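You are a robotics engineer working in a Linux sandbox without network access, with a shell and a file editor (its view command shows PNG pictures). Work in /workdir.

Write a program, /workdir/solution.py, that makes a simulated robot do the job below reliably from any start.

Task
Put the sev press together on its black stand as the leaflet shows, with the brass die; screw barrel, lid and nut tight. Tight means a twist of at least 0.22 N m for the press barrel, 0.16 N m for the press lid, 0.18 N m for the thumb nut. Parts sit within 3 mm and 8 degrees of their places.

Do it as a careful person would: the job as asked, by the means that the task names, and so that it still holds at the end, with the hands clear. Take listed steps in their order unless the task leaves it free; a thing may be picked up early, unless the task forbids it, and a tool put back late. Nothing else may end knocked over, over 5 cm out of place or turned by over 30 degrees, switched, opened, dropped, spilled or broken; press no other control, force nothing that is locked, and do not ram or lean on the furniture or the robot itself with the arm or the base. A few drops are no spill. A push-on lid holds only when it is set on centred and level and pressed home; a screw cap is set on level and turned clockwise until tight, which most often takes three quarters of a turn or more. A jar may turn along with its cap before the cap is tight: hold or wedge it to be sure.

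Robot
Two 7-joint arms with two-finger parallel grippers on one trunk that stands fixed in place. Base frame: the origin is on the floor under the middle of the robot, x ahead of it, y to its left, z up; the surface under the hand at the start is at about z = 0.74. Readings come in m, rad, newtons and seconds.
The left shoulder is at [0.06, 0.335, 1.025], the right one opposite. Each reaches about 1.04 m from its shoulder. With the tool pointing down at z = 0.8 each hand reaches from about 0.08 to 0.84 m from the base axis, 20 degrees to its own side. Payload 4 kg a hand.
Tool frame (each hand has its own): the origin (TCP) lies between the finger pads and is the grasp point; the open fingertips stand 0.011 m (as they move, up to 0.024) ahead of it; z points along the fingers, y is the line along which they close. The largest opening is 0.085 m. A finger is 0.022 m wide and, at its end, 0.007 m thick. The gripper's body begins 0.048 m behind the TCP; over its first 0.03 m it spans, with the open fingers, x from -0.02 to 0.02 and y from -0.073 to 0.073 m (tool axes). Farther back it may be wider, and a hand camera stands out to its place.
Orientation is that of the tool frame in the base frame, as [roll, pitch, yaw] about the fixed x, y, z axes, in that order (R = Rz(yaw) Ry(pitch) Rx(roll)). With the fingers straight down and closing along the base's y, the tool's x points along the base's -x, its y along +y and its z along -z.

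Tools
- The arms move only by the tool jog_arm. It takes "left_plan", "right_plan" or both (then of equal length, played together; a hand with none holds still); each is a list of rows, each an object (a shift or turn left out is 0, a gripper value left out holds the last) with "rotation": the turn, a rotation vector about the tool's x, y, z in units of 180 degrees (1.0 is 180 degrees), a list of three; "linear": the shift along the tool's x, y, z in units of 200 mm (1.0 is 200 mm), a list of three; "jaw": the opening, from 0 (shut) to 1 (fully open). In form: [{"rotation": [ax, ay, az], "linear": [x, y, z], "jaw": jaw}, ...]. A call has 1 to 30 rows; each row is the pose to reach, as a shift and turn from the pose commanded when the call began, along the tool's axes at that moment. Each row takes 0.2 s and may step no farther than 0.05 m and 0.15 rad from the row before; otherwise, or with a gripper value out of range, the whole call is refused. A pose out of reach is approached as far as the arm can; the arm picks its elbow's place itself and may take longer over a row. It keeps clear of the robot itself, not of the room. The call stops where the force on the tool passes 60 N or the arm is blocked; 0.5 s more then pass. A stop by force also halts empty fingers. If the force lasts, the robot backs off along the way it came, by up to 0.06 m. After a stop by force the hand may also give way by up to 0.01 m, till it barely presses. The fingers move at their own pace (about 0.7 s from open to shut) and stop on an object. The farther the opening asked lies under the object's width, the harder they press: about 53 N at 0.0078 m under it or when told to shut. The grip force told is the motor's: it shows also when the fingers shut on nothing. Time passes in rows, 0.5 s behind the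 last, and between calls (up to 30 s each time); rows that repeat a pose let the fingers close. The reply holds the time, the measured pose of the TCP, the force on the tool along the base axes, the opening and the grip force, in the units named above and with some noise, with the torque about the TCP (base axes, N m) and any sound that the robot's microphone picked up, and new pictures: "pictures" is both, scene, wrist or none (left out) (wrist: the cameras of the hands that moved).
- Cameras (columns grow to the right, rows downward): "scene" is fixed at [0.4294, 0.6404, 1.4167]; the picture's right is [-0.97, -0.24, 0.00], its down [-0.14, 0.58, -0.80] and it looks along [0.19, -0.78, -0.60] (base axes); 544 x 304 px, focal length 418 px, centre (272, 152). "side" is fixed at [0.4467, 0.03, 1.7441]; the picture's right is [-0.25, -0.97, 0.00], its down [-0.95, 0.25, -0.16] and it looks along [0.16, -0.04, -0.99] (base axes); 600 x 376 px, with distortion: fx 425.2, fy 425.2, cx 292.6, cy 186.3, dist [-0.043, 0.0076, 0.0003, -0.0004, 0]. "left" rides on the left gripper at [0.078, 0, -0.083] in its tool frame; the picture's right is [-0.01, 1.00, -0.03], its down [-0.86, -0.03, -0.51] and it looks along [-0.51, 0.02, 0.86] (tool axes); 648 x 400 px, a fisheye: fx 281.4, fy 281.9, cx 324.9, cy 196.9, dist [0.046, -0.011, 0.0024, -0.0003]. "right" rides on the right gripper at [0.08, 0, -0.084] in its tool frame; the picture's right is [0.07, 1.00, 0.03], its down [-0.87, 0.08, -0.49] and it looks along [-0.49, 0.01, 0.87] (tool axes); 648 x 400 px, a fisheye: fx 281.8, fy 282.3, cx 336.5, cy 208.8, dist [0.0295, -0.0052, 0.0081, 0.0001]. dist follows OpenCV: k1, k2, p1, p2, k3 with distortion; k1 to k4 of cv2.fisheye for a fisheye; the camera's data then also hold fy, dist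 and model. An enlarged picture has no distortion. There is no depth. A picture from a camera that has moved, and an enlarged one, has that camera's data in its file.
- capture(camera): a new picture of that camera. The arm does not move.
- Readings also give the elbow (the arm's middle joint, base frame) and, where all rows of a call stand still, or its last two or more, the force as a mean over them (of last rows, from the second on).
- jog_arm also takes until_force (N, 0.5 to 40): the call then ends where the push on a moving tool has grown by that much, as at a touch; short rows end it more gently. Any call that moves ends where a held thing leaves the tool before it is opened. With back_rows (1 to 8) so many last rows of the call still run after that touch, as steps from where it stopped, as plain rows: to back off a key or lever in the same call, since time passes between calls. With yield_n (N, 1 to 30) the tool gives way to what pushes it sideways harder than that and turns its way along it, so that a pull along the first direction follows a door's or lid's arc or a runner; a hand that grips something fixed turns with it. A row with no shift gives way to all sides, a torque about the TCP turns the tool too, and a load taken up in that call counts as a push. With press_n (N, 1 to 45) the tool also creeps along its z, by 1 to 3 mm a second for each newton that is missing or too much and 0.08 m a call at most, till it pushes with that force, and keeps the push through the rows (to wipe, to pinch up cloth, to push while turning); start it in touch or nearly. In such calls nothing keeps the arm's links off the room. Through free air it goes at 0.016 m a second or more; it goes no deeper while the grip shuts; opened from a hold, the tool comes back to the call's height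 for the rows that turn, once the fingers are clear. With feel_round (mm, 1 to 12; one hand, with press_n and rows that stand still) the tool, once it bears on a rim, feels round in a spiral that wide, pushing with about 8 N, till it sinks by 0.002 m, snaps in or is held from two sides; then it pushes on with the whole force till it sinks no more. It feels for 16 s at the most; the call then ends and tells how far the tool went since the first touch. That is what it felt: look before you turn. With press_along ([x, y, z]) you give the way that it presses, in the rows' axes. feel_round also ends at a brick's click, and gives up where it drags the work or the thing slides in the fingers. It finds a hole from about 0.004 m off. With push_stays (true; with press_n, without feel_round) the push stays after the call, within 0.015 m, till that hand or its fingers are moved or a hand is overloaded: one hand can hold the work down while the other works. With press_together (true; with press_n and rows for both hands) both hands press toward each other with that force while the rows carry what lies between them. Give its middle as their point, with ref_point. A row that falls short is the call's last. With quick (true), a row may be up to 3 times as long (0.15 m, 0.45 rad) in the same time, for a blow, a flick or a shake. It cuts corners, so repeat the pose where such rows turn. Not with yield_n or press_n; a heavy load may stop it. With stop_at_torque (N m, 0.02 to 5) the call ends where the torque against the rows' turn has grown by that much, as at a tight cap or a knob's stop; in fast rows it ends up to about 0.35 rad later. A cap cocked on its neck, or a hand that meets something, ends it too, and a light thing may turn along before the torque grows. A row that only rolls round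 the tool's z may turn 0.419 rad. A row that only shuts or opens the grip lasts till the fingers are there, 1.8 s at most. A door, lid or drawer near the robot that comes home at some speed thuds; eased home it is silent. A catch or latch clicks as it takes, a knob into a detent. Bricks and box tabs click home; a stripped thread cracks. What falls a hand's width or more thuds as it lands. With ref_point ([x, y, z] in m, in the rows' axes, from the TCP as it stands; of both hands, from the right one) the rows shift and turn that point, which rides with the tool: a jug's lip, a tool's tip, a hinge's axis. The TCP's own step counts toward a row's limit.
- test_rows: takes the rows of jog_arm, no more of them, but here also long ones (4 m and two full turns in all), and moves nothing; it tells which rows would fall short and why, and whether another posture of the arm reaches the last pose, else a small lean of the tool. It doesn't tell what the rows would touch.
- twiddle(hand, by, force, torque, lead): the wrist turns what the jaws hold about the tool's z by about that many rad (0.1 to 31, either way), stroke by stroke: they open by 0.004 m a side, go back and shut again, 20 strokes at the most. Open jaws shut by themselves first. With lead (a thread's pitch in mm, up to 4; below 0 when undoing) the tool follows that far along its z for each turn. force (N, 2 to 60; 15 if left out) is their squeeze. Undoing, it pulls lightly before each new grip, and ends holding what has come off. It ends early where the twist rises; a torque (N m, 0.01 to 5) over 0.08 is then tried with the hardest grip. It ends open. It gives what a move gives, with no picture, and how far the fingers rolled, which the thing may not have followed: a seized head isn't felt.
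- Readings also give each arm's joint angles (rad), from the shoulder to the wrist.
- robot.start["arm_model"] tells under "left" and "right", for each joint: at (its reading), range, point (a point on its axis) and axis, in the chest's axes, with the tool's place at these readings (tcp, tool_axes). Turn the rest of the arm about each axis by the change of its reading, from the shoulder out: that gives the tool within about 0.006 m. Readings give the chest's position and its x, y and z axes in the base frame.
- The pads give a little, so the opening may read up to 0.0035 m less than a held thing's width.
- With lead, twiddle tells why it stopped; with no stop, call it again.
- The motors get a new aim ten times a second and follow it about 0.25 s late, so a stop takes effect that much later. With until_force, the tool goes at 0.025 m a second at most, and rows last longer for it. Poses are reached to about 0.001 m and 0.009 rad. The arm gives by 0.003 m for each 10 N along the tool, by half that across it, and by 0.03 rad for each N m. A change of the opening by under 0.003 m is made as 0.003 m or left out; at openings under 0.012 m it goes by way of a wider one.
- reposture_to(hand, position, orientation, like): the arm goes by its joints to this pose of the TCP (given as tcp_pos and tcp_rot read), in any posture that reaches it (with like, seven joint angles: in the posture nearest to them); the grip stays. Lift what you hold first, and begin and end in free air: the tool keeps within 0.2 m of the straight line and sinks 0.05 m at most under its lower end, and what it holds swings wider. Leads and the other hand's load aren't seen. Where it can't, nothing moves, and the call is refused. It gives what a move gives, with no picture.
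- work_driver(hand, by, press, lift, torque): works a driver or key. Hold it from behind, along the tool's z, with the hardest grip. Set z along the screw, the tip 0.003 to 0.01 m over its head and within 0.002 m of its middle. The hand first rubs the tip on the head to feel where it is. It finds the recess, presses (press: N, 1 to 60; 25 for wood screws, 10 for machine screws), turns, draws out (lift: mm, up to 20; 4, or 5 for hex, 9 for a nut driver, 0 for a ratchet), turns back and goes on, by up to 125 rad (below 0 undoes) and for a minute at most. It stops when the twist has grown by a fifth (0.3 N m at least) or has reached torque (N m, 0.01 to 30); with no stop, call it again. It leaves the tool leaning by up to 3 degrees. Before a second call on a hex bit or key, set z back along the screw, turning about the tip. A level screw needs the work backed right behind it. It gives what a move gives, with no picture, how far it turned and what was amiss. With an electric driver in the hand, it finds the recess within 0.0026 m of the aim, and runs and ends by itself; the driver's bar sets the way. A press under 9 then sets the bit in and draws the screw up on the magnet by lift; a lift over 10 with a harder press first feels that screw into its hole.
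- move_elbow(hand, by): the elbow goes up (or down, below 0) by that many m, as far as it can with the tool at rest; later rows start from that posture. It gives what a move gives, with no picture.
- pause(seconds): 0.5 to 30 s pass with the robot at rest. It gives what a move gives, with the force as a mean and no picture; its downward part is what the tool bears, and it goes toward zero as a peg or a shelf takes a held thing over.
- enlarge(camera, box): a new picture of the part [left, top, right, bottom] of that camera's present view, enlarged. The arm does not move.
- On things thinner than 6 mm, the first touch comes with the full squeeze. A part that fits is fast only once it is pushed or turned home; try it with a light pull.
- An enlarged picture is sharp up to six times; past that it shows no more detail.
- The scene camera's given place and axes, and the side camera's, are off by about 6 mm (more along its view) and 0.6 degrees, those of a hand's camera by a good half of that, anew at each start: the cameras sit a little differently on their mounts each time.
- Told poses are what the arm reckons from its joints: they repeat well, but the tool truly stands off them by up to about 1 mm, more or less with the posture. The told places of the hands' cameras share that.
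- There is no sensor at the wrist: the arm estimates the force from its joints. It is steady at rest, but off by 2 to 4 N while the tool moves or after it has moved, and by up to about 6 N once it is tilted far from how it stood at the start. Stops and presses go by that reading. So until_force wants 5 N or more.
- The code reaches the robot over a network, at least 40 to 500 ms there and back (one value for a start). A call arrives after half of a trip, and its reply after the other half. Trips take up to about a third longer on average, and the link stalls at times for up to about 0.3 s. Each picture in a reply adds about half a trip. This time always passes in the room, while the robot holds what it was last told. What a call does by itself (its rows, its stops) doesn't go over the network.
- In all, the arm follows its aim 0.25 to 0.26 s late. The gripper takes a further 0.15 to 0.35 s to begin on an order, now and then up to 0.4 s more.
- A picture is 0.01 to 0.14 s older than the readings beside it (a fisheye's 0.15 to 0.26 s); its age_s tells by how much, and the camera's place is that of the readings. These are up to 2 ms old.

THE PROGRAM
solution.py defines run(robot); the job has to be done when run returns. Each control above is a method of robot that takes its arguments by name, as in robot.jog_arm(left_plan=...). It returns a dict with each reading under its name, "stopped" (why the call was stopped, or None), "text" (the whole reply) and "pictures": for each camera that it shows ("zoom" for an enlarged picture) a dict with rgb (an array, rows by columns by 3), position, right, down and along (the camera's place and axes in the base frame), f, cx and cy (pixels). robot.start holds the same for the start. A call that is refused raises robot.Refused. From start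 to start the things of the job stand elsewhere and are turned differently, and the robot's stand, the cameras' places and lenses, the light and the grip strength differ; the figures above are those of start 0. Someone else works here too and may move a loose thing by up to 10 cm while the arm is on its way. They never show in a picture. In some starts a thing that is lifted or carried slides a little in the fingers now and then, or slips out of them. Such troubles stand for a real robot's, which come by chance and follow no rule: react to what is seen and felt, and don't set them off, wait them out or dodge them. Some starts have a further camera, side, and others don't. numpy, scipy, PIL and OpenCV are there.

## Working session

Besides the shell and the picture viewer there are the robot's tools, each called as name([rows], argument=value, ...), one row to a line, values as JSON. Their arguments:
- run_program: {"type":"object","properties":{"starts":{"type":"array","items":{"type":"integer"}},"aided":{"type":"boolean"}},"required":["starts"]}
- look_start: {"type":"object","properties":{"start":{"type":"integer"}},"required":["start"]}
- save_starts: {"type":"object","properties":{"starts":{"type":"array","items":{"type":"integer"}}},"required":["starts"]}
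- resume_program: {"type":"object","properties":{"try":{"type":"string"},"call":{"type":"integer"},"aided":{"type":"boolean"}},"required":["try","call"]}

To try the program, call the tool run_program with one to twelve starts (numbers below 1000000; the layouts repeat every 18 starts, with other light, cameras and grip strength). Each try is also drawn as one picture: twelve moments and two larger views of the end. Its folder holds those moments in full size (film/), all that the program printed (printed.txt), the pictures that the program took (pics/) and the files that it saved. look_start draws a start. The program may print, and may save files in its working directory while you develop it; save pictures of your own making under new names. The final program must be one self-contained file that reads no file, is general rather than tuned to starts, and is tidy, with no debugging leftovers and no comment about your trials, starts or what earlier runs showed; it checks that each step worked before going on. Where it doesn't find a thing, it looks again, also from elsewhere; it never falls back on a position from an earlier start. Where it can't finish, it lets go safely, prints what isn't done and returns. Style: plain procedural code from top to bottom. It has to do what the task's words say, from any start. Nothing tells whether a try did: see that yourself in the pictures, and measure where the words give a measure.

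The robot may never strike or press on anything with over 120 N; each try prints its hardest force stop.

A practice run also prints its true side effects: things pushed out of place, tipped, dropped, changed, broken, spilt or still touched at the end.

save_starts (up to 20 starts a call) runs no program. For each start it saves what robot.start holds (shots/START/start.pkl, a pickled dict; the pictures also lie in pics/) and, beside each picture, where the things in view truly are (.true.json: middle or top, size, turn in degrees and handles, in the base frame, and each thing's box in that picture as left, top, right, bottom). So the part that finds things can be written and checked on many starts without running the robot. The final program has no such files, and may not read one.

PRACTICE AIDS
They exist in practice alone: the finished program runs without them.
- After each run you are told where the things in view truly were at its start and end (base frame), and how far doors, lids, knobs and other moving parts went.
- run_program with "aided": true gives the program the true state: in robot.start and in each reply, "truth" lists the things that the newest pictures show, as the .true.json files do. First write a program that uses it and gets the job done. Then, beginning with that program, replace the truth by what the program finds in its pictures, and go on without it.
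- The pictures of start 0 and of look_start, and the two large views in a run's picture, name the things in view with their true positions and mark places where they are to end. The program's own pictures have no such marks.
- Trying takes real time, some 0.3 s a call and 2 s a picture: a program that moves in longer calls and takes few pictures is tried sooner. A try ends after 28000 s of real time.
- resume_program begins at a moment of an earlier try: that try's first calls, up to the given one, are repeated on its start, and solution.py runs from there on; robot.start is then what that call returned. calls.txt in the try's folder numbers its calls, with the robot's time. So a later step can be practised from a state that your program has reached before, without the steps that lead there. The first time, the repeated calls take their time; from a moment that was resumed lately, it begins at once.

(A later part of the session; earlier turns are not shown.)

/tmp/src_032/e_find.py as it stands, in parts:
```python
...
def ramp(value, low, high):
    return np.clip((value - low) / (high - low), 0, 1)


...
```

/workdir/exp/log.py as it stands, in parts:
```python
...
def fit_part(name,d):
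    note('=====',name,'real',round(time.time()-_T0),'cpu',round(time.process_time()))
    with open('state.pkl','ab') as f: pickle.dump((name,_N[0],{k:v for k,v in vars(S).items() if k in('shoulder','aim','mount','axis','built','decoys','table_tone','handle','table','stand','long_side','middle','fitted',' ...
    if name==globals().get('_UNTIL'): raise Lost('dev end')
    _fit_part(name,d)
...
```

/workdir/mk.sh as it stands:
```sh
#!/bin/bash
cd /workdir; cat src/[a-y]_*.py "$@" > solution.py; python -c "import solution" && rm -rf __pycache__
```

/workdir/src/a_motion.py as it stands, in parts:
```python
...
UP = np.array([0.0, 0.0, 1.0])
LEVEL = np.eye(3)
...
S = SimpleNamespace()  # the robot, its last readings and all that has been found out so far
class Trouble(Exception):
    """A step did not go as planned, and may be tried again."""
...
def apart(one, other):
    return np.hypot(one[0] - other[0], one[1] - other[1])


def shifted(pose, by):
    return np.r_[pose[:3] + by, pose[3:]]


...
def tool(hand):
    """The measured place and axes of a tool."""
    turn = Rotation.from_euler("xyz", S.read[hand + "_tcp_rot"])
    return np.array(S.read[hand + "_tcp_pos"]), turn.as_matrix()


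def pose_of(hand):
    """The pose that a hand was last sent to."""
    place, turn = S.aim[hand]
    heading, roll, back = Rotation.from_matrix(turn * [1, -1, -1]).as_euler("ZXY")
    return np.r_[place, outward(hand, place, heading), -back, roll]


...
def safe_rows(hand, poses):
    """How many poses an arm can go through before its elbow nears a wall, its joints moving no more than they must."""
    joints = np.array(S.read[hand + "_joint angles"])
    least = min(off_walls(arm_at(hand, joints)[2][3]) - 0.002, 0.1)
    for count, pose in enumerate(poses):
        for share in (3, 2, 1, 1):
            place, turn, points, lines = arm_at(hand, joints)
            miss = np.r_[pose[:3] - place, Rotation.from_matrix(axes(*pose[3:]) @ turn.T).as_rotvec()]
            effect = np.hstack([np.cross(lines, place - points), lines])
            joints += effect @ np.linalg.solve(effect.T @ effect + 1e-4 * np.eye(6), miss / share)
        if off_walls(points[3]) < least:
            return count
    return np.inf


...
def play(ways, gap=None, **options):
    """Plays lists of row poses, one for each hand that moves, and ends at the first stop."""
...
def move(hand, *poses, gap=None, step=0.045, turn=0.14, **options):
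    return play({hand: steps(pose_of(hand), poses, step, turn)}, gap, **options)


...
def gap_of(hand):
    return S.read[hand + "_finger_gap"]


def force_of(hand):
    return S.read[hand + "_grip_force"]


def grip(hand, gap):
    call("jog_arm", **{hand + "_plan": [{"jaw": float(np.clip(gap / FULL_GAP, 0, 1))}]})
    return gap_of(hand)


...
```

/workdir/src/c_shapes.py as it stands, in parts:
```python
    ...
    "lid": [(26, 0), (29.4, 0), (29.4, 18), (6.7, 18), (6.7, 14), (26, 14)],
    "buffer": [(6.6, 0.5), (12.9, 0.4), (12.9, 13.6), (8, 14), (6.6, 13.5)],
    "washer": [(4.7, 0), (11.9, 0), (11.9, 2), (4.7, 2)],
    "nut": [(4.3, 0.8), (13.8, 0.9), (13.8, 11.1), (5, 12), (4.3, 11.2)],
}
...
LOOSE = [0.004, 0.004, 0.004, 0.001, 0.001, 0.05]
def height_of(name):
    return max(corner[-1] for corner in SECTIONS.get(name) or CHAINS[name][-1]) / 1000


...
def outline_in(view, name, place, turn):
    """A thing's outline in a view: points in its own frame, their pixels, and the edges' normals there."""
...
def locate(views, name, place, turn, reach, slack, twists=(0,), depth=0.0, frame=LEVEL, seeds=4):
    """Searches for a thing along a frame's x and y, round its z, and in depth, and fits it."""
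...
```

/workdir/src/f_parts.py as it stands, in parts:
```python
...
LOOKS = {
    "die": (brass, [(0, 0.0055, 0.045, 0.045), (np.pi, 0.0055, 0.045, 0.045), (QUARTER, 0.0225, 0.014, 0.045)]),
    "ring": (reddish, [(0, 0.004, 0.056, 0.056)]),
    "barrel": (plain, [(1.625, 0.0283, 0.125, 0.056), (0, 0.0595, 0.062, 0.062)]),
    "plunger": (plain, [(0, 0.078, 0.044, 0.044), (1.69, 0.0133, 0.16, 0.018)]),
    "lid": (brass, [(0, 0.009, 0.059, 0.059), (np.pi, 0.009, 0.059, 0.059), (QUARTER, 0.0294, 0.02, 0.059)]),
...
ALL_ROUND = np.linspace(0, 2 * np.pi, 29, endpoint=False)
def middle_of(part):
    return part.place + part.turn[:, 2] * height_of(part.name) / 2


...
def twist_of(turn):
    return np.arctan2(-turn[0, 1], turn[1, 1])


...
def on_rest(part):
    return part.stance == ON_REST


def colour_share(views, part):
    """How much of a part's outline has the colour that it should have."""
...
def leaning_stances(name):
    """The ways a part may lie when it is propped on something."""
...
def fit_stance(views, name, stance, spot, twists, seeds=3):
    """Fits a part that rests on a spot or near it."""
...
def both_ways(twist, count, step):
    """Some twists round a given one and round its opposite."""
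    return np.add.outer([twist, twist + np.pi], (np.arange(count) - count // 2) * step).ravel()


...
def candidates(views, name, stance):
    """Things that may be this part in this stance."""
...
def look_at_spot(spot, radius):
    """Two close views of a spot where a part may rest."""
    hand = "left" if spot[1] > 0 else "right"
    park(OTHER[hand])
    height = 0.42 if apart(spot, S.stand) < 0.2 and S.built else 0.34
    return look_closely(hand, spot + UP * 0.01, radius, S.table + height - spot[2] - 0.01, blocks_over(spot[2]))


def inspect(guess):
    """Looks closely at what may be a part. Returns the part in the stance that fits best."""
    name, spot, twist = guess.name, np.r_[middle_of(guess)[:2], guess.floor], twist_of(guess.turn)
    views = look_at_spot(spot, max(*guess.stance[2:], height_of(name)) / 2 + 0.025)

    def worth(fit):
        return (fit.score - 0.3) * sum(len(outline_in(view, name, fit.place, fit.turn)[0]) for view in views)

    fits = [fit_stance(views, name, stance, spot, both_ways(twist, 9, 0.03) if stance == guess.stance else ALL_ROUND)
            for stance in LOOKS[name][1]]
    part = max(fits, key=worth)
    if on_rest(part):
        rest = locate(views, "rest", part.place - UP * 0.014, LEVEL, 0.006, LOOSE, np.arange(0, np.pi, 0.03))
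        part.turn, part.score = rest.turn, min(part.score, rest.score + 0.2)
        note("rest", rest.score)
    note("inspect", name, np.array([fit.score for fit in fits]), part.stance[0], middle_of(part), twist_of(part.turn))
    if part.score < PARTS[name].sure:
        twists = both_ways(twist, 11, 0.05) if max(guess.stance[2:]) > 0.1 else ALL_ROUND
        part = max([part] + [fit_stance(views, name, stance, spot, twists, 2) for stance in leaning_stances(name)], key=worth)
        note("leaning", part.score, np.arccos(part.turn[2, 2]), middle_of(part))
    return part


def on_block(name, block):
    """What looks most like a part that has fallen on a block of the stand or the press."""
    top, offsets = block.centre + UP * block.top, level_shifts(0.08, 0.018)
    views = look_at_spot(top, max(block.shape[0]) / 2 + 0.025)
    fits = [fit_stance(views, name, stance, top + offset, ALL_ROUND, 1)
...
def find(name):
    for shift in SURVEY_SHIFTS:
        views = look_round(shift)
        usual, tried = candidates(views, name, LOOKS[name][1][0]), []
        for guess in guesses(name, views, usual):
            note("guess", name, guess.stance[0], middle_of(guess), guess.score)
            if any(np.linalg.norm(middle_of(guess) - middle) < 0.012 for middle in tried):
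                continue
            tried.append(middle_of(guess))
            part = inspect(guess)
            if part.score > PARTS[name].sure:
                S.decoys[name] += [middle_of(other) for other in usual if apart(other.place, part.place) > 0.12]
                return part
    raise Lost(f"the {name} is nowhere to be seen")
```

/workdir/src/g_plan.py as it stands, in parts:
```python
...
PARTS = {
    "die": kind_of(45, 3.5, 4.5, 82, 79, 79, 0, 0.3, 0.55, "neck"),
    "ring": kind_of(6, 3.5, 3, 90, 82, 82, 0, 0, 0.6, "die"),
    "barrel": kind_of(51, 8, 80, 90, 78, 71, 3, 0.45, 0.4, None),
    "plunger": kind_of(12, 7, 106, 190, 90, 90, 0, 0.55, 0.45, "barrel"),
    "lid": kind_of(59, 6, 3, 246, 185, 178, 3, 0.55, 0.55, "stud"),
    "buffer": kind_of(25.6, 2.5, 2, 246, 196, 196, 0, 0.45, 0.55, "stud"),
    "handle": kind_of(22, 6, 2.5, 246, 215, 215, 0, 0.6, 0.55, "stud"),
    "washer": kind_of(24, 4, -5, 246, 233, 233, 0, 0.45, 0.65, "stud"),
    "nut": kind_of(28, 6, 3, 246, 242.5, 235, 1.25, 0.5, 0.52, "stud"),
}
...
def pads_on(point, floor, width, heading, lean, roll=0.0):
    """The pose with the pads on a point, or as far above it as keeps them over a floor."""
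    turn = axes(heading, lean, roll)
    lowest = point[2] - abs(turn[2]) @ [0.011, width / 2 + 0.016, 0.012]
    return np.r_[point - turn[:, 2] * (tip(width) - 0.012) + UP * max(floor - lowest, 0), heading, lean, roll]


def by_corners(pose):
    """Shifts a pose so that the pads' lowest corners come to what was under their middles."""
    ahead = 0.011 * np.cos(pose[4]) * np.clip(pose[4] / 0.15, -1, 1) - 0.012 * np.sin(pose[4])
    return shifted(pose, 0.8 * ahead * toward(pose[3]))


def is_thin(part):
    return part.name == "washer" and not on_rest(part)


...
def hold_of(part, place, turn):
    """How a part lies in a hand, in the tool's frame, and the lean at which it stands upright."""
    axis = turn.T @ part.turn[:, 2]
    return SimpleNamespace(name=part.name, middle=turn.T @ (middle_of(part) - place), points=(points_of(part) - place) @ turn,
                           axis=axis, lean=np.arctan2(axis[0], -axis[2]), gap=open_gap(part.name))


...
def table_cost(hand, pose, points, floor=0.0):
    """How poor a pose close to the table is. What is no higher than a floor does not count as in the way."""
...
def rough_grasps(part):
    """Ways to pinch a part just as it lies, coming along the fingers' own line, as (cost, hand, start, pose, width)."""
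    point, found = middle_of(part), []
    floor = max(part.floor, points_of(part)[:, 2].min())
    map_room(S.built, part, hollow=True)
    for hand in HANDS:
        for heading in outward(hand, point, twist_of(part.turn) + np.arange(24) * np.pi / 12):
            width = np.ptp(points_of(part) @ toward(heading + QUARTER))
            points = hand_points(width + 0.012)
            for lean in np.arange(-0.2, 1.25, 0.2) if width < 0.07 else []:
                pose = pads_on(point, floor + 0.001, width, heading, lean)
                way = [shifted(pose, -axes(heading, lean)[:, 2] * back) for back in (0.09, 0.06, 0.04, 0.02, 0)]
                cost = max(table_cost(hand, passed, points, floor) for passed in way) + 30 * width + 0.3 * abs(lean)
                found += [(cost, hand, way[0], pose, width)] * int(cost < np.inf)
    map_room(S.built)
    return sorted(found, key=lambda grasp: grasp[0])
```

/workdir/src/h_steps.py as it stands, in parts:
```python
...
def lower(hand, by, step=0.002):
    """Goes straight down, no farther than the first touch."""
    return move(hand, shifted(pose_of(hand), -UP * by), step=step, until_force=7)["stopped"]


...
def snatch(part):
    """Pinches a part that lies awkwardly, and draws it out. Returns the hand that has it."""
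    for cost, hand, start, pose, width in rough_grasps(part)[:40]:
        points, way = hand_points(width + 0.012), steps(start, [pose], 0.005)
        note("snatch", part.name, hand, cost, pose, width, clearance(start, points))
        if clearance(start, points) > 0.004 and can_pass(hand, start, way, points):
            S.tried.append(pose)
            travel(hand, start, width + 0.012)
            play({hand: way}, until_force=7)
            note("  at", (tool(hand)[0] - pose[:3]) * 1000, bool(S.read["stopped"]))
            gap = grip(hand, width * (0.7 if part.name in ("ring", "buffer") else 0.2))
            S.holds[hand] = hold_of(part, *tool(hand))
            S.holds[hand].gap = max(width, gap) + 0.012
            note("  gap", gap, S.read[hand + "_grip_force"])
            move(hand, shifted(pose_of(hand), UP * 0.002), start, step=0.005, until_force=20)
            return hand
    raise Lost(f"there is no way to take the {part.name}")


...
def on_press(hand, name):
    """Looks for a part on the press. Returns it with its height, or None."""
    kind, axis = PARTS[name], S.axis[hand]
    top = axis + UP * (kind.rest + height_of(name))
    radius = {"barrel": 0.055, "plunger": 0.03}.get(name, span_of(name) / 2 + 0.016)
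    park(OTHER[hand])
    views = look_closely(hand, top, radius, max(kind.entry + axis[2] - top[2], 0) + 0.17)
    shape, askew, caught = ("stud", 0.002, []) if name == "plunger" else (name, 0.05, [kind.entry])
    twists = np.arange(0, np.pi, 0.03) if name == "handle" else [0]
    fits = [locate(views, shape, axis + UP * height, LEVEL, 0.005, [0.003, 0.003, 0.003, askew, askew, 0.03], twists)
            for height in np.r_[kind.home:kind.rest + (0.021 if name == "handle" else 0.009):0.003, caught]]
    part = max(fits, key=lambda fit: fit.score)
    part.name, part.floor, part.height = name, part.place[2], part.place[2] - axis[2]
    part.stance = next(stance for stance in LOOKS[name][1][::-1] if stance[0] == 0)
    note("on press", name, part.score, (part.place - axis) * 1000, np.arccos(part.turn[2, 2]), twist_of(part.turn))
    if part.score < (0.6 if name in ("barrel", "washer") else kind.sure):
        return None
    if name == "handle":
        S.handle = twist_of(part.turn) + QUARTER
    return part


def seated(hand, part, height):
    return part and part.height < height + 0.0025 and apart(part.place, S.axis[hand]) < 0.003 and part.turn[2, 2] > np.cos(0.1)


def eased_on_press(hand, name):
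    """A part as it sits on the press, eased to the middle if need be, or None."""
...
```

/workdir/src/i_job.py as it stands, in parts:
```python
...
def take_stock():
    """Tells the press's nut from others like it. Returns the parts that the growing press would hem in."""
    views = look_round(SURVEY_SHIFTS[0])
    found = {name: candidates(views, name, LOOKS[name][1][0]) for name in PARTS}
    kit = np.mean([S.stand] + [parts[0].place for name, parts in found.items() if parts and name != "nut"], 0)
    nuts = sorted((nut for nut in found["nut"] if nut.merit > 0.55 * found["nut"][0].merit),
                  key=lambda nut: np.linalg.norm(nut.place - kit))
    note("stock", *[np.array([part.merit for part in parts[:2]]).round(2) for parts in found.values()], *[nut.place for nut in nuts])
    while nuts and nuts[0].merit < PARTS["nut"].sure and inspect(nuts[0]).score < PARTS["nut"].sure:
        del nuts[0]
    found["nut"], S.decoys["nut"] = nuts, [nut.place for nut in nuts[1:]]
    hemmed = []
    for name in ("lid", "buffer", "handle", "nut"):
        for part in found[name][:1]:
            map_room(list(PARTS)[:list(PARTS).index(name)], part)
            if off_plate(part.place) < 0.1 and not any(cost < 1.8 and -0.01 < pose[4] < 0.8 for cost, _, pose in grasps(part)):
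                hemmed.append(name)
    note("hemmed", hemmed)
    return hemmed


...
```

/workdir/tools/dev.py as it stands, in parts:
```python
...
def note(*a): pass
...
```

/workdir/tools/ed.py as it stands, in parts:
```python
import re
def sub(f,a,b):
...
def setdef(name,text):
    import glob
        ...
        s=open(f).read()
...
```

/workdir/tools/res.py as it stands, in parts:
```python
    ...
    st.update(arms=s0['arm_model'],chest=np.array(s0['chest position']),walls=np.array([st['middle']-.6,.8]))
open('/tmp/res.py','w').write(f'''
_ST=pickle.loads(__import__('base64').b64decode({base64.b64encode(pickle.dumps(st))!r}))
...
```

```bash
cd /workdir && cat > /tmp/e2.py <<'E'
exec(open('/workdir/tools/ed.py').read())
sub('a',"- 0.002, 0.1)","- 0.002, 0.085)")
sub('c','"nut": [(4.3, 0.8), (13.8, 0.9), (13.8, 11.1), (5, 12), (4.3, 11.2)]','"nut": [(5, 0.2), (13.8, 0.6), (13.8, 11.4), (5, 11.8)]')
sub('c','(12.9, 13.6), (8, 14), (6.6, 13.5)]','(12.9, 13.6), (6.6, 13.5)]')
setdef('inspect','''
def inspect(guess):
    """Looks closely at what may be a part. Returns the part in the stance that fits best."""
    name, spot, twist = guess.name, np.r_[middle_of(guess)[:2], guess.floor], twist_of(guess.turn)
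    views = look_at_spot(spot, max(*guess.stance[2:], height_of(name)) / 2 + 0.025)

    def fitted(stance, twists, seeds):
        fit = fit_stance(views, name, stance, spot, twists, seeds)
        fit.score *= ramp(colour_share(views, fit), 0.15, 0.4)
        return fit

    def worth(fit):
        return (fit.score - 0.3) * sum(len(outline_in(view, name, fit.place, fit.turn)[0]) for view in views)

    fits = [fitted(stance, both_ways(twist, 9, 0.03) if stance == guess.stance else ALL_ROUND, 3) for stance in LOOKS[name][1]]
    part = max(fits, key=worth)
    if on_rest(part):
        rest = locate(views, "rest", part.place - UP * 0.014, LEVEL, 0.006, LOOSE, np.arange(0, np.pi, 0.03))
        part.turn, part.score = rest.turn, min(part.score, rest.score + 0.35)
        note("rest", rest.score)
    note("inspect", name, np.array([fit.score for fit in fits]), part.stance[0], middle_of(part), twist_of(part.turn), colour_share(views, part))
    if part.score < PARTS[name].sure:
        twists = both_ways(twist, 11, 0.05) if max(guess.stance[2:]) > 0.1 else ALL_ROUND
        part = max([part] + [fitted(stance, twists, 2) for stance in leaning_stances(name)], key=worth)
        note("leaning", part.score, np.arccos(part.turn[2, 2]), middle_of(part))
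    return part
''')
sub('g','0, 0.45, 0.65, "stud")','0, 0.45, 0.7, "stud")')
sub('g','1.25, 0.5, 0.52, "stud")','1.25, 0.5, 0.48, "stud")')
sub('g','0, 0.45, 0.55, "stud")','0, 0.45, 0.58, "stud")')
sub('h','{"barrel": 0.055, "plunger": 0.03}','{"barrel": 0.055, "plunger": 0.03, "nut": 0.05}')
setdef('seated','''
def seated(hand, part, height):
    return (part and part.height < height + (0.0025 if part.name == "die" else 0.004)
            and apart(part.place, S.axis[hand]) < 0.003 and part.turn[2, 2] > np.cos(0.1))
''')
E
python /tmp/e2.py; time python /tmp/t19.py 032_start1 032_start2 032_start3 032_start5 032_start12 032_start14; grep -h "on press" runs/03[12]*/log.txt | awk '{printf "%s %s %s %s %s t%s\n",$6,$7,$8,$9,$10,$11}' | sort | awk '{if($1!=p) printf "\n%s: ",$1; p=$1; printf "%.2f@%s ",$2,$5}' | tr -d ']'; grep -h " rest " runs/03[12]*/log.txt | awk '{printf "%.2f ",$NF}'
```

```text
barrel True 0.59/0.97 0.60/0.51 0.63/0.76 0.65/0.85 0.69/0.59 0.78/0.86 0.80/0.73
buffer False 0.51/0.70L1.4@2:200
buffer True 0.77/0.88 0.82/0.98 0.88/1.00 0.89/0.87 0.89/0.89 0.89/1.00 0.90/0.93 0.93/1.00 0.94/1.00
die True 0.85/0.85 0.87/0.89 0.88/0.90 0.89/0.77 0.90/0.90 0.90/0.93 0.91/0.96
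handle True 0.90/0.89 0.92/0.92 0.93/0.97 0.94/0.93 0.96/0.93 0.96/0.99
lid True 0.88/0.84 0.90/0.70 0.91/0.91 0.92/0.73 0.92/0.91 0.95/0.86 0.96/0.61 0.96/0.84
nut False 0.00/0.00L0.8 0.00/0.00L1.0 0.00/0.00L1.2 0.00/0.00L1.2 0.00/0.01 0.00/0.01 0.00/0.01 0.00/0.01L1.2 0.00/0.02 0.00/0.06L0.8 0.37/0.90L1.2 0.70/0.80@5:394
nut True 0.49/0.80L0.3 0.54/0.76 0.63/0.89 0.70/0.93 0.73/0.87 0.74/0.85 0.74/0.86 0.75/0.97 0.76/0.97 0.78/0.98 0.79/0.91 0.80/0.61
plunger False 0.26/0.92L2.2
plunger True 0.61/0.55 0.66/0.85 0.70/0.90 0.70/0.92 0.71/0.66 0.73/0.62 0.77/0.87 0.79/0.78
ring True 0.82/0.88 0.91/1.00 0.93/0.99 0.93/1.00 0.94/1.00 0.97/1.00
washer False 0.20/0.25L0.8 0.27/0.53L1.0 0.30/0.45L1.0 0.41/0.34L1.2@2:309 0.42/0.48L1.4@2:325 0.42/0.50L1.4@2:321 0.43/0.83L1.4@2:354 0.51/0.36L1.2@2:275 0.53/0.81L1.4@2:269 0.54/0.62L1.2@2:395 0.56/0.59L1.2@2:305 0.62/0.44L1.4@2:313
washer True 0.91/0.98 0.93/0.79 0.94/0.47 0.95/0.86 0.95/0.87 0.97/0.53 0.97/0.60

barrel: 0.33@71.64 0.80@70.28 0.80@70.68 0.82@70.53 0.83@77.89 0.83@69.46 0.84@70.28 0.84@70.58 0.85@77.86 0.87@78.78 0.88@71 0.88@70.5 0.89@69.48 0.89@76.61 0.89@77.01 0.90@77.73 0.90@78.36 0.90@77.23 0.92@77.51 
buffer: 0.23@194.9 0.26@202.5 0.28@202.9 0.65@196.7 0.66@198.7 0.68@196.7 0.69@196.7 0.71@196 0.72@195.1 0.72@198.8 0.74@195.7 0.78@195.8 0.80@196.4 
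die: 0.41@79.07 0.42@80.25 0.44@82.21 0.44@82.33 0.69@80.49 0.72@79.06 0.73@79.57 0.75@79.11 0.75@80.06 0.77@79.36 0.79@79.37 0.81@79.91 0.82@79.98 0.85@79.01 0.85@78.35 
handle: 0.76@215.7 0.77@216.3 0.79@215.9 0.79@214.8 0.80@214.2 0.81@216.2 0.82@215.2 0.83@215.1 0.83@215.6 0.84@215 
lid: 0.30@180.6 0.30@176.4 0.31@184.3 0.72@177.6 0.74@184.2 0.76@176.5 0.76@177.2 0.77@184.8 0.78@184.2 0.79@176.5 0.80@183.1 0.80@176.3 0.80@183.3 0.81@183.7 0.81@177.5 0.81@177.2 0.81@184.6 0.83@177.2 0.84@183.8 
nut: 0.27@234.6 0.27@234.7 0.28@235.8 0.33@235.2 0.34@237 0.46@241.4 0.48@242 0.50@242.1 0.51@242 0.51@241.9 0.51@242.5 0.60@243.4 0.63@235.5 0.64@242 0.64@235 0.65@240.2 0.65@235.8 0.66@242.1 0.67@235.8 0.67@235.2 0.67@243.3 0.68@236 0.68@236 0.68@235.2 0.69@240.7 0.69@235.8 0.70@235.2 0.70@235.8 
plunger: 0.18@90.55 0.21@89.36 0.22@95.25 0.22@95.54 0.23@95.8 0.57@87.98 0.57@88.16 0.58@88.98 0.58@88.36 0.64@89.6 0.64@87.71 0.66@89.98 0.69@86.96 0.71@89.19 0.76@88.04 0.78@88.74 
ring: 0.72@82.35 0.75@81.79 0.76@81.82 0.78@81.65 0.78@81.4 0.79@82.25 0.79@81 0.80@81.86 0.88@80.03 0.89@81.67 0.91@82.6 
washer: 0.27@232.8 0.34@235.3 0.35@231.7 0.69@233.2 0.70@231.6 0.71@232.1 0.71@232.6 0.73@233.2 0.73@233.1 0.75@233.3 0.75@232.9 0.76@232.8 0.76@233.7 0.78@233.6 0.79@232.9 0.79@233.7 0.55 0.54 0.73 0.78 0.86 0.89 0.22 0.20 0.28 0.27 0.12 0.21 0.08 0.20 0.86 0.75 
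real	1m46.255s
user	1m45.643s
sys	0m0.752s
```

```bash
cd /workdir && grep -E " v39[2-4] | stock " runs/032_start5/log.txt | cut -c1-220 | head; grep -E "on press die 0.4" -B2 -A1 runs/032*/log.txt | cut -c1-140 | head -8
```

```text
c52 v29 t109 stock [0.78] [0.88 0.31] [0.58] [0.51 0.16] [0.88 0.11] [0.73 0.41] [0.88] [0.9 0.71] [0.82 0.79] [0.55 0.0776 0.7342] [0.7456 0.3811 0.7353]
c1005 v392 t2168 guess nut 0 [0.5418 -0.0866 0.7403] 0.7762
c1010 v394 t2179 inspect nut [0.7409 0.2468] 0 [0.542 -0.0875 0.7406] -0
c1010 v394 t2179 plan nut True left 0.5976 [0.5394 -0.0841 0.7631 -0.9206 0.4 0] [0.6895 -0.006 1.039 -0.4972 0.4003 0] 0.031
runs/032_start14/log.txt-c81 v41 t221 straighten right 1.2 [0.0681, -0.3351, 1.445]
runs/032_start14/log.txt-c81 v41 t221 ===== die real 364 cpu 83
runs/032_start14/log.txt:c85 v43 t228 on press die 0.4241 [-1.48 2.62 80.25] 0.027 -0
runs/032_start14/log.txt-c89 v43 t235 settle 1 [0.3058 0.0011 -0.1861]
runs/032_start14/log.txt-c100 v43 t254 settle 3 [-0.3673 -0.1261 -0.6861]
runs/032_start14/log.txt:c110 v45 t269 on press die 0.4123 [-1.42 2.07 79.07] 0.0458 -0.0004
runs/032_start14/log.txt-c115 v53 t286 guess die 0 [0.6626 0.0998 0.7402] 0.8522
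--
```

```bash
cd /workdir && cat > /tmp/e3.py <<'E'
exec(open('/workdir/tools/ed.py').read())
sub('g','''                pose = pads_on(point, floor + 0.001, width, heading, lean)
''','''                pose = pads_on(point, floor + 0.001, width, heading, lean)
                pose, cost = (by_corners(pose), 4 * abs(lean - 0.6)) if is_thin(part) else (pose, 0.3 * abs(lean))
''')
sub('g','''                cost = max(table_cost(hand, passed, points, floor) for passed in way) + 30 * width + 0.3 * abs(lean)
''','''                cost += max(table_cost(hand, passed, points, floor) for passed in way) + 30 * width
''')
sub('h','''            play({hand: way}, until_force=7)
            note("  at", (tool(hand)[0] - pose[:3]) * 1000, bool(S.read["stopped"]))
            gap = grip(hand, width * (0.7 if part.name in ("ring", "buffer") else 0.2))
            S.holds[hand] = hold_of(part, *tool(hand))
            S.holds[hand].gap = max(width, gap) + 0.012
            note("  gap", gap, S.read[hand + "_grip_force"])
            move(hand, shifted(pose_of(hand), UP * 0.002), start, step=0.005, until_force=20)
            return hand
''','''            if play({hand: way}, until_force=7)["stopped"] or is_thin(part) and lower(hand, 0.006, 0.001):
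                move(hand, shifted(pose_of(hand), UP * 0.0002))
            note("  at", (tool(hand)[0] - pose[:3]) * 1000, bool(S.read["stopped"]))
            soft = part.name in ("ring", "buffer")
            gap = grip(hand, width * (0.7 if soft else 0.2))
            hold = hold_of(part, *tool(hand))
            hold.gap = max(width, gap) + 0.012
            note("  gap", gap, S.read[hand + "_grip_force"])
            move(hand, shifted(pose_of(hand), UP * 0.002), start, step=0.005, until_force=20)
            if gap_of(hand) < 0.001 or not soft and force_of(hand) < 3:
                raise Trouble(f"the fingers missed the {part.name}")
            S.holds[hand] = hold
            return hand
''')
sub('f','''        usual, tried = candidates(views, name, LOOKS[name][1][0]), []
''','''        usual, tried = candidates(views, name, LOOKS[name][1][0]), []
        usual.sort(key=lambda part: name == "nut" and apart(part.place, S.nut) > 0.012)
''')
sub('i','''    found["nut"], S.decoys["nut"] = nuts, [nut.place for nut in nuts[1:]]
''','''    found["nut"], S.nut, S.decoys["nut"] = nuts, nuts[0].place if nuts else kit, [nut.place for nut in nuts[1:]]
''')
sub('/workdir/exp/log.py',"'arms','walls')","'arms','walls','nut')")
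sub('/workdir/tools/res.py',"open('/tmp/res.py'","st.setdefault('nut',st['stand'])\nopen('/tmp/res.py'")
E
python /tmp/e3.py && ./mk.sh exp/log.py && cp -r src /tmp/src_035 && nproc
```

```text
2
```

run_program(starts=[6,7,8,9,10,11,13,15,16], aided=true)

```text
start 6: the program ran to its end; ended at 1448 s after 772 calls; force stops 0; side effects: none; picture: runs/035_start6/film.png
truly, at the start (base frame, m): fine sev die middle [0.737, 0.245, 0.74], turned -48.0 degrees; sealing ring middle [0.534, -0.135, 0.738], turned 152.0 degrees; press plunger middle [0.738, -0.173, 0.812], turned -11.0 degrees; rubber buffer middle [0.53, -0.032, 0.741], turned -2.0 degrees; press handle middle [0.67, -0.068, 0.743], turned 22.0 degrees; steel washer middle [0.774, -0.053, 0.749], turned -72.0 degrees; press barrel middle [0.677, 0.396, 0.763], turned 22.0 degrees; press lid middle [0.553, 0.09, 0.743], turned 66.0 degrees; thumb nut middle [0.681, -0.19, 0.74], turned 142.0 degrees; ribbon die middle [0.541, 0.318, 0.74], turned -62.0 degrees; star die middle [0.623, 0.242, 0.74], turned -52.0 degrees; wide spacer middle [0.599, 0.487, 0.746], turned -126.0 degrees; washer rest middle [0.778, -0.049, 0.741], turned -78.0 degrees; end collar middle [0.554, 0.521, 0.738], turned -102.0 degrees; narrow spacer middle [0.66, 0.485, 0.74], turned -89.0 degrees
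truly, at the end (base frame, m): fine sev die middle [0.703, 0.055, 0.819], turned -63.0 degrees; sealing ring middle [0.702, 0.055, 0.82], turned -127.0 degrees; press plunger middle [0.702, 0.055, 0.902], turned -99.0 degrees; rubber buffer middle [0.702, 0.055, 0.937], turned 31.0 degrees; press handle middle [0.702, 0.055, 0.958], turned -89.0 degrees; steel washer middle [0.703, 0.055, 0.968], turned -81.0 degrees; press barrel middle [0.702, 0.055, 0.865], turned 36.0 degrees; press lid middle [0.702, 0.055, 0.921], turned -106.0 degrees; thumb nut middle [0.702, 0.055, 0.975], turned 4.0 degrees; ribbon die middle [0.541, 0.318, 0.74], turned -62.0 degrees; wide spacer middle [0.599, 0.487, 0.746], turned -126.0 degrees; star die middle [0.623, 0.242, 0.74], turned -52.0 degrees; end collar middle [0.554, 0.521, 0.738], turned -102.0 degrees; narrow spacer middle [0.66, 0.485, 0.74], turned -89.0 degrees; narrow spacer middle [0.626, 0.551, 0.74], turned -77.0 degrees; end collar middle [0.546, 0.642, 0.738], turned -80.0 degrees
a part has slipped out of the fingers; trying again
The press is together, with barrel, lid and nut tight.

start 7: the program ran to its end; ended at 1661 s after 840 calls; force stops 0; side effects: none; picture: runs/035_start7/film.png
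truly, at the start (base frame, m): fine sev die middle [0.558, -0.214, 0.747], turned -175.0 degrees; sealing ring middle [0.399, 0.075, 0.746], turned 171.0 degrees; press plunger middle [0.465, -0.066, 0.82], turned 119.0 degrees; rubber buffer middle [0.486, 0.05, 0.749], turned 119.0 degrees; press handle middle [0.55, 0.144, 0.751], turned -177.0 degrees; steel washer middle [0.559, -0.313, 0.757], turned -76.0 degrees; press barrel middle [0.775, 0.294, 0.77], turned -69.0 degrees; press lid middle [0.696, 0.11, 0.751], turned 149.0 degrees; thumb nut middle [0.695, -0.18, 0.748], turned 121.0 degrees; star die middle [0.558, 0.258, 0.747], turned -82.0 degrees; ribbon die middle [0.505, 0.318, 0.747], turned -57.0 degrees; wide spacer middle [0.527, 0.397, 0.754], turned -96.0 degrees; narrow spacer middle [0.574, 0.428, 0.748], turned -42.0 degrees; knurled nut middle [0.705, 0.372, 0.747], turned -113.0 degrees; narrow spacer middle [0.62, 0.457, 0.748], turned -138.0 degrees; washer rest middle [0.555, -0.315, 0.749], turned -60.0 degrees
truly, at the end (base frame, m): fine sev die middle [0.642, 0.0, 0.826], turned -136.0 degrees; sealing ring middle [0.641, 0.001, 0.828], turned 179.0 degrees; press plunger middle [0.641, 0.0, 0.91], turned 101.0 degrees; rubber buffer middle [0.642, 0.001, 0.944], turned 110.0 degrees; press handle middle [0.641, 0.0, 0.966], turned 92.0 degrees; steel washer middle [0.559, -0.313, 0.757], turned -76.0 degrees; press barrel middle [0.642, 0.001, 0.872], turned -95.0 degrees; press lid middle [0.642, 0.001, 0.928], turned 20.0 degrees; thumb nut middle [0.695, -0.18, 0.748], turned 121.0 degrees; ribbon die middle [0.505, 0.318, 0.747], turned -57.0 degrees; washer rest middle [0.555, -0.315, 0.749], turned -60.0 degrees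; star die middle [0.558, 0.258, 0.747], turned -82.0 degrees; wide spacer middle [0.527, 0.397, 0.754], turned -96.0 degrees; narrow spacer middle [0.574, 0.428, 0.748], turned -42.0 degrees; narrow spacer middle [0.62, 0.457, 0.748], turned -138.0 degrees; end collar middle [0.526, 0.52, 0.746], turned -99.0 degrees
Not done: washer, nut (the washer is nowhere to be seen).

start 8: the program ran to its end; ended at 1749 s after 785 calls; force stops 0; side effects: none; picture: runs/035_start8/film.png
truly, at the start (base frame, m): fine sev die middle [0.704, -0.218, 0.755], turned 145.0 degrees; sealing ring middle [0.611, -0.258, 0.753], turned 158.0 degrees; press plunger middle [0.604, -0.348, 0.827], turned -134.0 degrees; rubber buffer middle [0.491, 0.071, 0.756], turned -123.0 degrees; press handle middle [0.753, -0.158, 0.758], turned -68.0 degrees; steel washer middle [0.623, -0.121, 0.764], turned 78.0 degrees; press barrel middle [0.771, 0.327, 0.778], turned -144.0 degrees; press lid middle [0.571, 0.02, 0.758], turned 81.0 degrees; thumb nut middle [0.633, 0.108, 0.755], turned -171.0 degrees; washer rest middle [0.626, -0.122, 0.756], turned -90.0 degrees; ribbon die middle [0.565, 0.283, 0.755], turned -94.0 degrees; star die middle [0.645, 0.169, 0.755], turned -28.0 degrees; wide spacer middle [0.634, 0.374, 0.761], turned -75.0 degrees
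truly, at the end (base frame, m): fine sev die middle [0.743, 0.011, 0.834], turned 160.0 degrees; sealing ring middle [0.743, 0.012, 0.835], turned -164.0 degrees; press plunger middle [0.743, 0.012, 0.917], turned 171.0 degrees; rubber buffer middle [0.743, 0.012, 0.952], turned -174.0 degrees; press handle middle [0.743, 0.012, 0.973], turned -88.0 degrees; steel washer middle [0.742, 0.012, 0.983], turned 98.0 degrees; press barrel middle [0.743, 0.012, 0.88], turned -5.0 degrees; press lid middle [0.743, 0.012, 0.936], turned -58.0 degrees; thumb nut middle [0.743, 0.012, 0.99], turned 16.0 degrees; ribbon die middle [0.565, 0.283, 0.755], turned -94.0 degrees; wide spacer middle [0.634, 0.374, 0.761], turned -75.0 degrees; end collar middle [0.59, 0.481, 0.753], turned -131.0 degrees; washer rest middle [0.626, -0.122, 0.756], turned -90.0 degrees; star die middle [0.645, 0.169, 0.755], turned -28.0 degrees; narrow spacer middle [0.699, 0.384, 0.755], turned -49.0 degrees; end collar middle [0.581, 0.546, 0.753], turned -92.0 degrees
The press is together, with barrel, lid and nut tight.

start 9: the program ran to its end; ended at 1976 s after 1009 calls; force stops 0; side effects: none; picture: runs/035_start9/film.png
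truly, at the start (base frame, m): fine sev die middle [0.535, 0.027, 0.741], turned -29.0 degrees; sealing ring middle [0.551, 0.105, 0.739], turned -134.0 degrees; press plunger middle [0.531, -0.228, 0.813], turned -27.0 degrees; rubber buffer middle [0.604, -0.125, 0.742], turned -72.0 degrees; press handle middle [0.698, -0.271, 0.744], turned 147.0 degrees; steel washer middle [0.487, -0.363, 0.75], turned 140.0 degrees; press barrel middle [0.75, 0.257, 0.764], turned 66.0 degrees; press lid middle [0.782, 0.118, 0.744], turned 161.0 degrees; thumb nut middle [0.627, 0.181, 0.741], turned 124.0 degrees; star die middle [0.557, 0.255, 0.741], turned -87.0 degrees; ribbon die middle [0.615, 0.343, 0.741], turned -106.0 degrees; wide spacer middle [0.549, 0.462, 0.747], turned -138.0 degrees; washer rest middle [0.491, -0.363, 0.742], turned -61.0 degrees; narrow spacer middle [0.651, 0.443, 0.741], turned -103.0 degrees
truly, at the end (base frame, m): fine sev die middle [0.676, 0.056, 0.82], turned -34.0 degrees; sealing ring middle [0.676, 0.056, 0.821], turned -123.0 degrees; press plunger middle [0.676, 0.056, 0.903], turned -135.0 degrees; rubber buffer middle [0.676, 0.056, 0.938], turned -82.0 degrees; press handle middle [0.676, 0.056, 0.959], turned 56.0 degrees; steel washer middle [0.676, 0.056, 0.969], turned -88.0 degrees; press barrel middle [0.676, 0.056, 0.865], turned -105.0 degrees; press lid middle [0.676, 0.056, 0.922], turned 148.0 degrees; thumb nut middle [0.676, 0.056, 0.976], turned -114.0 degrees; wide spacer middle [0.549, 0.462, 0.747], turned -138.0 degrees; washer rest middle [0.491, -0.363, 0.742], turned -61.0 degrees; star die middle [0.557, 0.255, 0.741], turned -87.0 degrees; ribbon die middle [0.615, 0.343, 0.741], turned -106.0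 degrees; narrow spacer middle [0.651, 0.443, 0.741], turned -103.0 degrees; end collar middle [0.559, 0.569, 0.739], turned -138.0 degrees; narrow spacer middle [0.62, 0.553, 0.741], turned -37.0 degrees
the lid is no longer where it was; trying again
a part has slipped out of the fingers; trying again
The press is together, with barrel, lid and nut tight.

start 10: the program ran to its end; ended at 1469 s after 781 calls; force stops 0; side effects: none; picture: runs/035_start10/film.png
truly, at the start (base frame, m): fine sev die middle [0.702, 0.356, 0.75], turned 172.0 degrees; sealing ring middle [0.618, 0.11, 0.748], turned -4.0 degrees; press plunger middle [0.557, -0.208, 0.822], turned 21.0 degrees; rubber buffer middle [0.56, -0.055, 0.751], turned 133.0 degrees; press handle middle [0.496, 0.177, 0.753], turned 47.0 degrees; steel washer middle [0.75, 0.209, 0.759], turned 75.0 degrees; press barrel middle [0.747, -0.086, 0.773], turned -56.0 degrees; press lid middle [0.632, -0.051, 0.753], turned 119.0 degrees; thumb nut middle [0.502, -0.133, 0.75], turned 150.0 degrees; ribbon die middle [0.591, 0.296, 0.75], turned -63.0 degrees; star die middle [0.627, 0.212, 0.75], turned -148.0 degrees; wide spacer middle [0.581, 0.483, 0.756], turned -144.0 degrees; washer rest middle [0.753, 0.206, 0.751], turned -83.0 degrees; narrow spacer middle [0.716, 0.446, 0.75], turned -43.0 degrees; narrow spacer middle [0.656, 0.5, 0.75], turned -61.0 degrees
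truly, at the end (base frame, m): fine sev die middle [0.701, 0.058, 0.829], turned 134.0 degrees; sealing ring middle [0.701, 0.059, 0.83], turned -20.0 degrees; press plunger middle [0.7, 0.059, 0.912], turned -104.0 degrees; rubber buffer middle [0.701, 0.059, 0.947], turned 159.0 degrees; press handle middle [0.7, 0.059, 0.968], turned -94.0 degrees; steel washer middle [0.7, 0.059, 0.978], turned 49.0 degrees; press barrel middle [0.701, 0.059, 0.874], turned -64.0 degrees; press lid middle [0.701, 0.059, 0.931], turned -120.0 degrees; thumb nut middle [0.7, 0.059, 0.985], turned -80.0 degrees; ribbon die middle [0.591, 0.296, 0.75], turned -63.0 degrees; wide spacer middle [0.581, 0.483, 0.756], turned -144.0 degrees; star die middle [0.627, 0.212, 0.75], turned -148.0 degrees; narrow spacer middle [0.656, 0.5, 0.75], turned -61.0 degrees; end collar middle [0.582, 0.578, 0.748], turned -102.0 degrees; narrow spacer middle [0.716, 0.446, 0.75], turned -43.0 degrees; end collar middle [0.64, 0.577, 0.748], turned -110.0 degrees
a part has slipped out of the fingers; trying again
The press is together, with barrel, lid and nut tight.

start 11: the program ran to its end; ended at 1470 s after 680 calls; force stops 0; side effects: none; picture: runs/035_start11/film.png
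truly, at the start (base frame, m): fine sev die middle [0.532, 0.142, 0.745], turned 167.0 degrees; sealing ring middle [0.507, -0.026, 0.743], turned -33.0 degrees; press plunger middle [0.73, -0.269, 0.817], turned 140.0 degrees; rubber buffer middle [0.63, -0.136, 0.746], turned -38.0 degrees; press handle middle [0.716, -0.13, 0.748], turned 79.0 degrees; steel washer middle [0.752, 0.417, 0.754], turned 71.0 degrees; press barrel middle [0.665, 0.285, 0.768], turned -75.0 degrees; press lid middle [0.538, -0.267, 0.748], turned -68.0 degrees; thumb nut middle [0.796, 0.232, 0.745], turned -20.0 degrees; star die middle [0.568, 0.259, 0.745], turned -136.0 degrees; ribbon die middle [0.525, 0.424, 0.745], turned -95.0 degrees
truly, at the end (base frame, m): fine sev die middle [0.687, 0.095, 0.824], turned -169.0 degrees; sealing ring middle [0.687, 0.095, 0.825], turned 9.0 degrees; press plunger middle [0.687, 0.096, 0.907], turned -94.0 degrees; rubber buffer middle [0.687, 0.095, 0.942], turned -19.0 degrees; press handle middle [0.687, 0.096, 0.963], turned 96.0 degrees; steel washer middle [0.686, 0.096, 0.973], turned 65.0 degrees; press barrel middle [0.687, 0.095, 0.869], turned -65.0 degrees; press lid middle [0.687, 0.095, 0.926], turned -137.0 degrees; thumb nut middle [0.687, 0.096, 0.98], turned -19.0 degrees; ribbon die middle [0.525, 0.424, 0.745], turned -95.0 degrees; wide spacer middle [0.565, 0.518, 0.751], turned -99.0 degrees; end collar middle [0.481, 0.548, 0.743], turned -65.0 degrees; star die middle [0.568, 0.259, 0.745], turned -136.0 degrees; narrow spacer middle [0.64, 0.453, 0.745], turned -88.0 degrees; narrow spacer middle [0.637, 0.555, 0.745], turned -89.0 degrees; knurled nut middle [0.687, 0.482, 0.745], turned -71.0 degrees
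The press is together, with barrel, lid and nut tight.

start 13: the program ran to its end; ended at 1692 s after 959 calls; force stops 0; side effects: none; picture: runs/035_start13/film.png
truly, at the start (base frame, m): fine sev die middle [0.639, 0.427, 0.741], turned 179.0 degrees; sealing ring middle [0.771, 0.222, 0.739], turned -163.0 degrees; press plunger middle [0.671, -0.201, 0.813], turned 112.0 degrees; rubber buffer middle [0.456, 0.081, 0.742], turned -95.0 degrees; press handle middle [0.76, -0.058, 0.744], turned -69.0 degrees; steel washer middle [0.479, -0.059, 0.75], turned -125.0 degrees; press barrel middle [0.623, 0.198, 0.764], turned 9.0 degrees; press lid middle [0.639, -0.023, 0.744], turned 29.0 degrees; thumb nut middle [0.646, -0.146, 0.741], turned 57.0 degrees; washer rest middle [0.481, -0.06, 0.742], turned -136.0 degrees; star die middle [0.523, 0.281, 0.741], turned -72.0 degrees; ribbon die middle [0.584, 0.342, 0.741], turned -102.0 degrees; wide spacer middle [0.507, 0.459, 0.747], turned -38.0 degrees; narrow spacer middle [0.569, 0.495, 0.741], turned -53.0 degrees; end collar middle [0.516, 0.554, 0.739], turned -104.0 degrees; narrow spacer middle [0.586, 0.549, 0.741], turned -39.0 degrees
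truly, at the end (base frame, m): fine sev die middle [0.672, 0.082, 0.82], turned 147.0 degrees; sealing ring middle [0.672, 0.083, 0.821], turned 126.0 degrees; press plunger middle [0.672, 0.083, 0.903], turned -13.0 degrees; rubber buffer middle [0.672, 0.083, 0.938], turned -62.0 degrees; press handle middle [0.672, 0.083, 0.959], turned -93.0 degrees; steel washer middle [0.672, 0.083, 0.969], turned -118.0 degrees; press barrel middle [0.672, 0.083, 0.865], turned 41.0 degrees; press lid middle [0.672, 0.083, 0.922], turned 166.0 degrees; thumb nut middle [0.672, 0.083, 0.976], turned -114.0 degrees; wide spacer middle [0.507, 0.459, 0.747], turned -38.0 degrees; star die middle [0.523, 0.281, 0.741], turned -72.0 degrees; ribbon die middle [0.584, 0.342, 0.741], turned -102.0 degrees; washer rest middle [0.481, -0.06, 0.742], turned -136.0 degrees; narrow spacer middle [0.569, 0.495, 0.741], turned -53.0 degrees; end collar middle [0.516, 0.554, 0.739], turned -104.0 degrees; narrow spacer middle [0.586, 0.549, 0.741], turned -39.0 degrees
the barrel would not go on; trying again
The press is together, with barrel, lid and nut tight.

start 15: the program ran to its end; ended at 1465 s after 703 calls; force stops 0; side effects: none; picture: runs/035_start15/film.png
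truly, at the start (base frame, m): fine sev die middle [0.687, -0.19, 0.744], turned 6.0 degrees; sealing ring middle [0.786, 0.074, 0.743], turned -44.0 degrees; press plunger middle [0.598, -0.113, 0.817], turned 1.0 degrees; rubber buffer middle [0.513, -0.158, 0.746], turned -76.0 degrees; press handle middle [0.474, 0.05, 0.748], turned 123.0 degrees; steel washer middle [0.786, -0.185, 0.754], turned -73.0 degrees; press barrel middle [0.756, 0.209, 0.768], turned -133.0 degrees; press lid middle [0.656, 0.238, 0.748], turned -112.0 degrees; thumb nut middle [0.675, 0.096, 0.745], turned -37.0 degrees; star die middle [0.583, 0.202, 0.744], turned -92.0 degrees; ribbon die middle [0.536, 0.297, 0.744], turned -113.0 degrees; narrow spacer middle [0.633, 0.356, 0.745], turned -43.0 degrees; wide spacer middle [0.565, 0.427, 0.751], turned -45.0 degrees; knurled nut middle [0.729, 0.362, 0.744], turned -96.0 degrees; end collar middle [0.533, 0.487, 0.743], turned -144.0 degrees; washer rest middle [0.786, -0.185, 0.746], turned -74.0 degrees
truly, at the end (base frame, m): fine sev die middle [0.673, -0.016, 0.823], turned 20.0 degrees; sealing ring middle [0.673, -0.016, 0.825], turned -120.0 degrees; press plunger middle [0.674, -0.015, 0.907], turned 80.0 degrees; rubber buffer middle [0.673, -0.015, 0.942], turned -58.0 degrees; press handle middle [0.674, -0.015, 0.963], turned 90.0 degrees; steel washer middle [0.674, -0.015, 0.973], turned -57.0 degrees; press barrel middle [0.673, -0.016, 0.869], turned -69.0 degrees; press lid middle [0.673, -0.016, 0.926], turned 6.0 degrees; thumb nut middle [0.674, -0.015, 0.98], turned -68.0 degrees; ribbon die middle [0.536, 0.297, 0.744], turned -113.0 degrees; star die middle [0.583, 0.202, 0.744], turned -92.0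 degrees; wide spacer middle [0.565, 0.427, 0.751], turned -45.0 degrees; narrow spacer middle [0.633, 0.356, 0.745], turned -43.0 degrees; end collar middle [0.533, 0.487, 0.743], turned -144.0 degrees; narrow spacer middle [0.621, 0.504, 0.745], turned -48.0 degrees; knurled nut middle [0.729, 0.362, 0.744], turned -96.0 degrees
The press is together, with barrel, lid and nut tight.

start 16: the program ran to its end; ended at 1649 s after 806 calls; force stops 0; side effects: none; picture: runs/035_start16/film.png
truly, at the start (base frame, m): fine sev die middle [0.46, 0.019, 0.754], turned 162.0 degrees; sealing ring middle [0.457, 0.099, 0.752], turned 48.0 degrees; press plunger middle [0.754, 0.007, 0.826], turned -151.0 degrees; rubber buffer middle [0.778, -0.29, 0.755], turned -43.0 degrees; press handle middle [0.577, -0.168, 0.757], turned 69.0 degrees; steel washer middle [0.528, 0.077, 0.763], turned -64.0 degrees; press barrel middle [0.676, 0.238, 0.777], turned 129.0 degrees; press lid middle [0.522, -0.152, 0.757], turned 160.0 degrees; thumb nut middle [0.692, -0.071, 0.754], turned 158.0 degrees; star die middle [0.481, 0.276, 0.754], turned -98.0 degrees; washer rest middle [0.524, 0.075, 0.755], turned -77.0 degrees; ribbon die middle [0.586, 0.371, 0.754], turned -61.0 degrees; wide spacer middle [0.543, 0.441, 0.76], turned -87.0 degrees; narrow spacer middle [0.616, 0.473, 0.754], turned -91.0 degrees; end collar middle [0.543, 0.513, 0.752], turned -139.0 degrees; knurled nut middle [0.667, 0.488, 0.754], turned -64.0 degrees
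truly, at the end (base frame, m): fine sev die middle [0.635, 0.058, 0.833], turned 137.0 degrees; sealing ring middle [0.635, 0.057, 0.834], turned 53.0 degrees; press plunger middle [0.634, 0.058, 0.916], turned -103.0 degrees; rubber buffer middle [0.634, 0.058, 0.951], turned -11.0 degrees; press handle middle [0.634, 0.058, 0.972], turned 87.0 degrees; steel washer middle [0.634, 0.058, 0.982], turned -56.0 degrees; press barrel middle [0.634, 0.058, 0.878], turned -43.0 degrees; press lid middle [0.634, 0.058, 0.935], turned 19.0 degrees; thumb nut middle [0.634, 0.058, 0.989], turned -31.0 degrees; star die middle [0.481, 0.276, 0.754], turned -98.0 degrees; wide spacer middle [0.543, 0.441, 0.76], turned -87.0 degrees; ribbon die middle [0.586, 0.371, 0.754], turned -61.0 degrees; end collar middle [0.543, 0.513, 0.752], turned -139.0 degrees; narrow spacer middle [0.616, 0.473, 0.754], turned -91.0 degrees; narrow spacer middle [0.626, 0.526, 0.754], turned -93.0 degrees; knurled nut middle [0.667, 0.488, 0.754], turned -64.0 degrees
a part has slipped out of the fingers; trying again
a part has slipped out of the fingers; trying again
The press is together, with barrel, lid and nut tight.
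```

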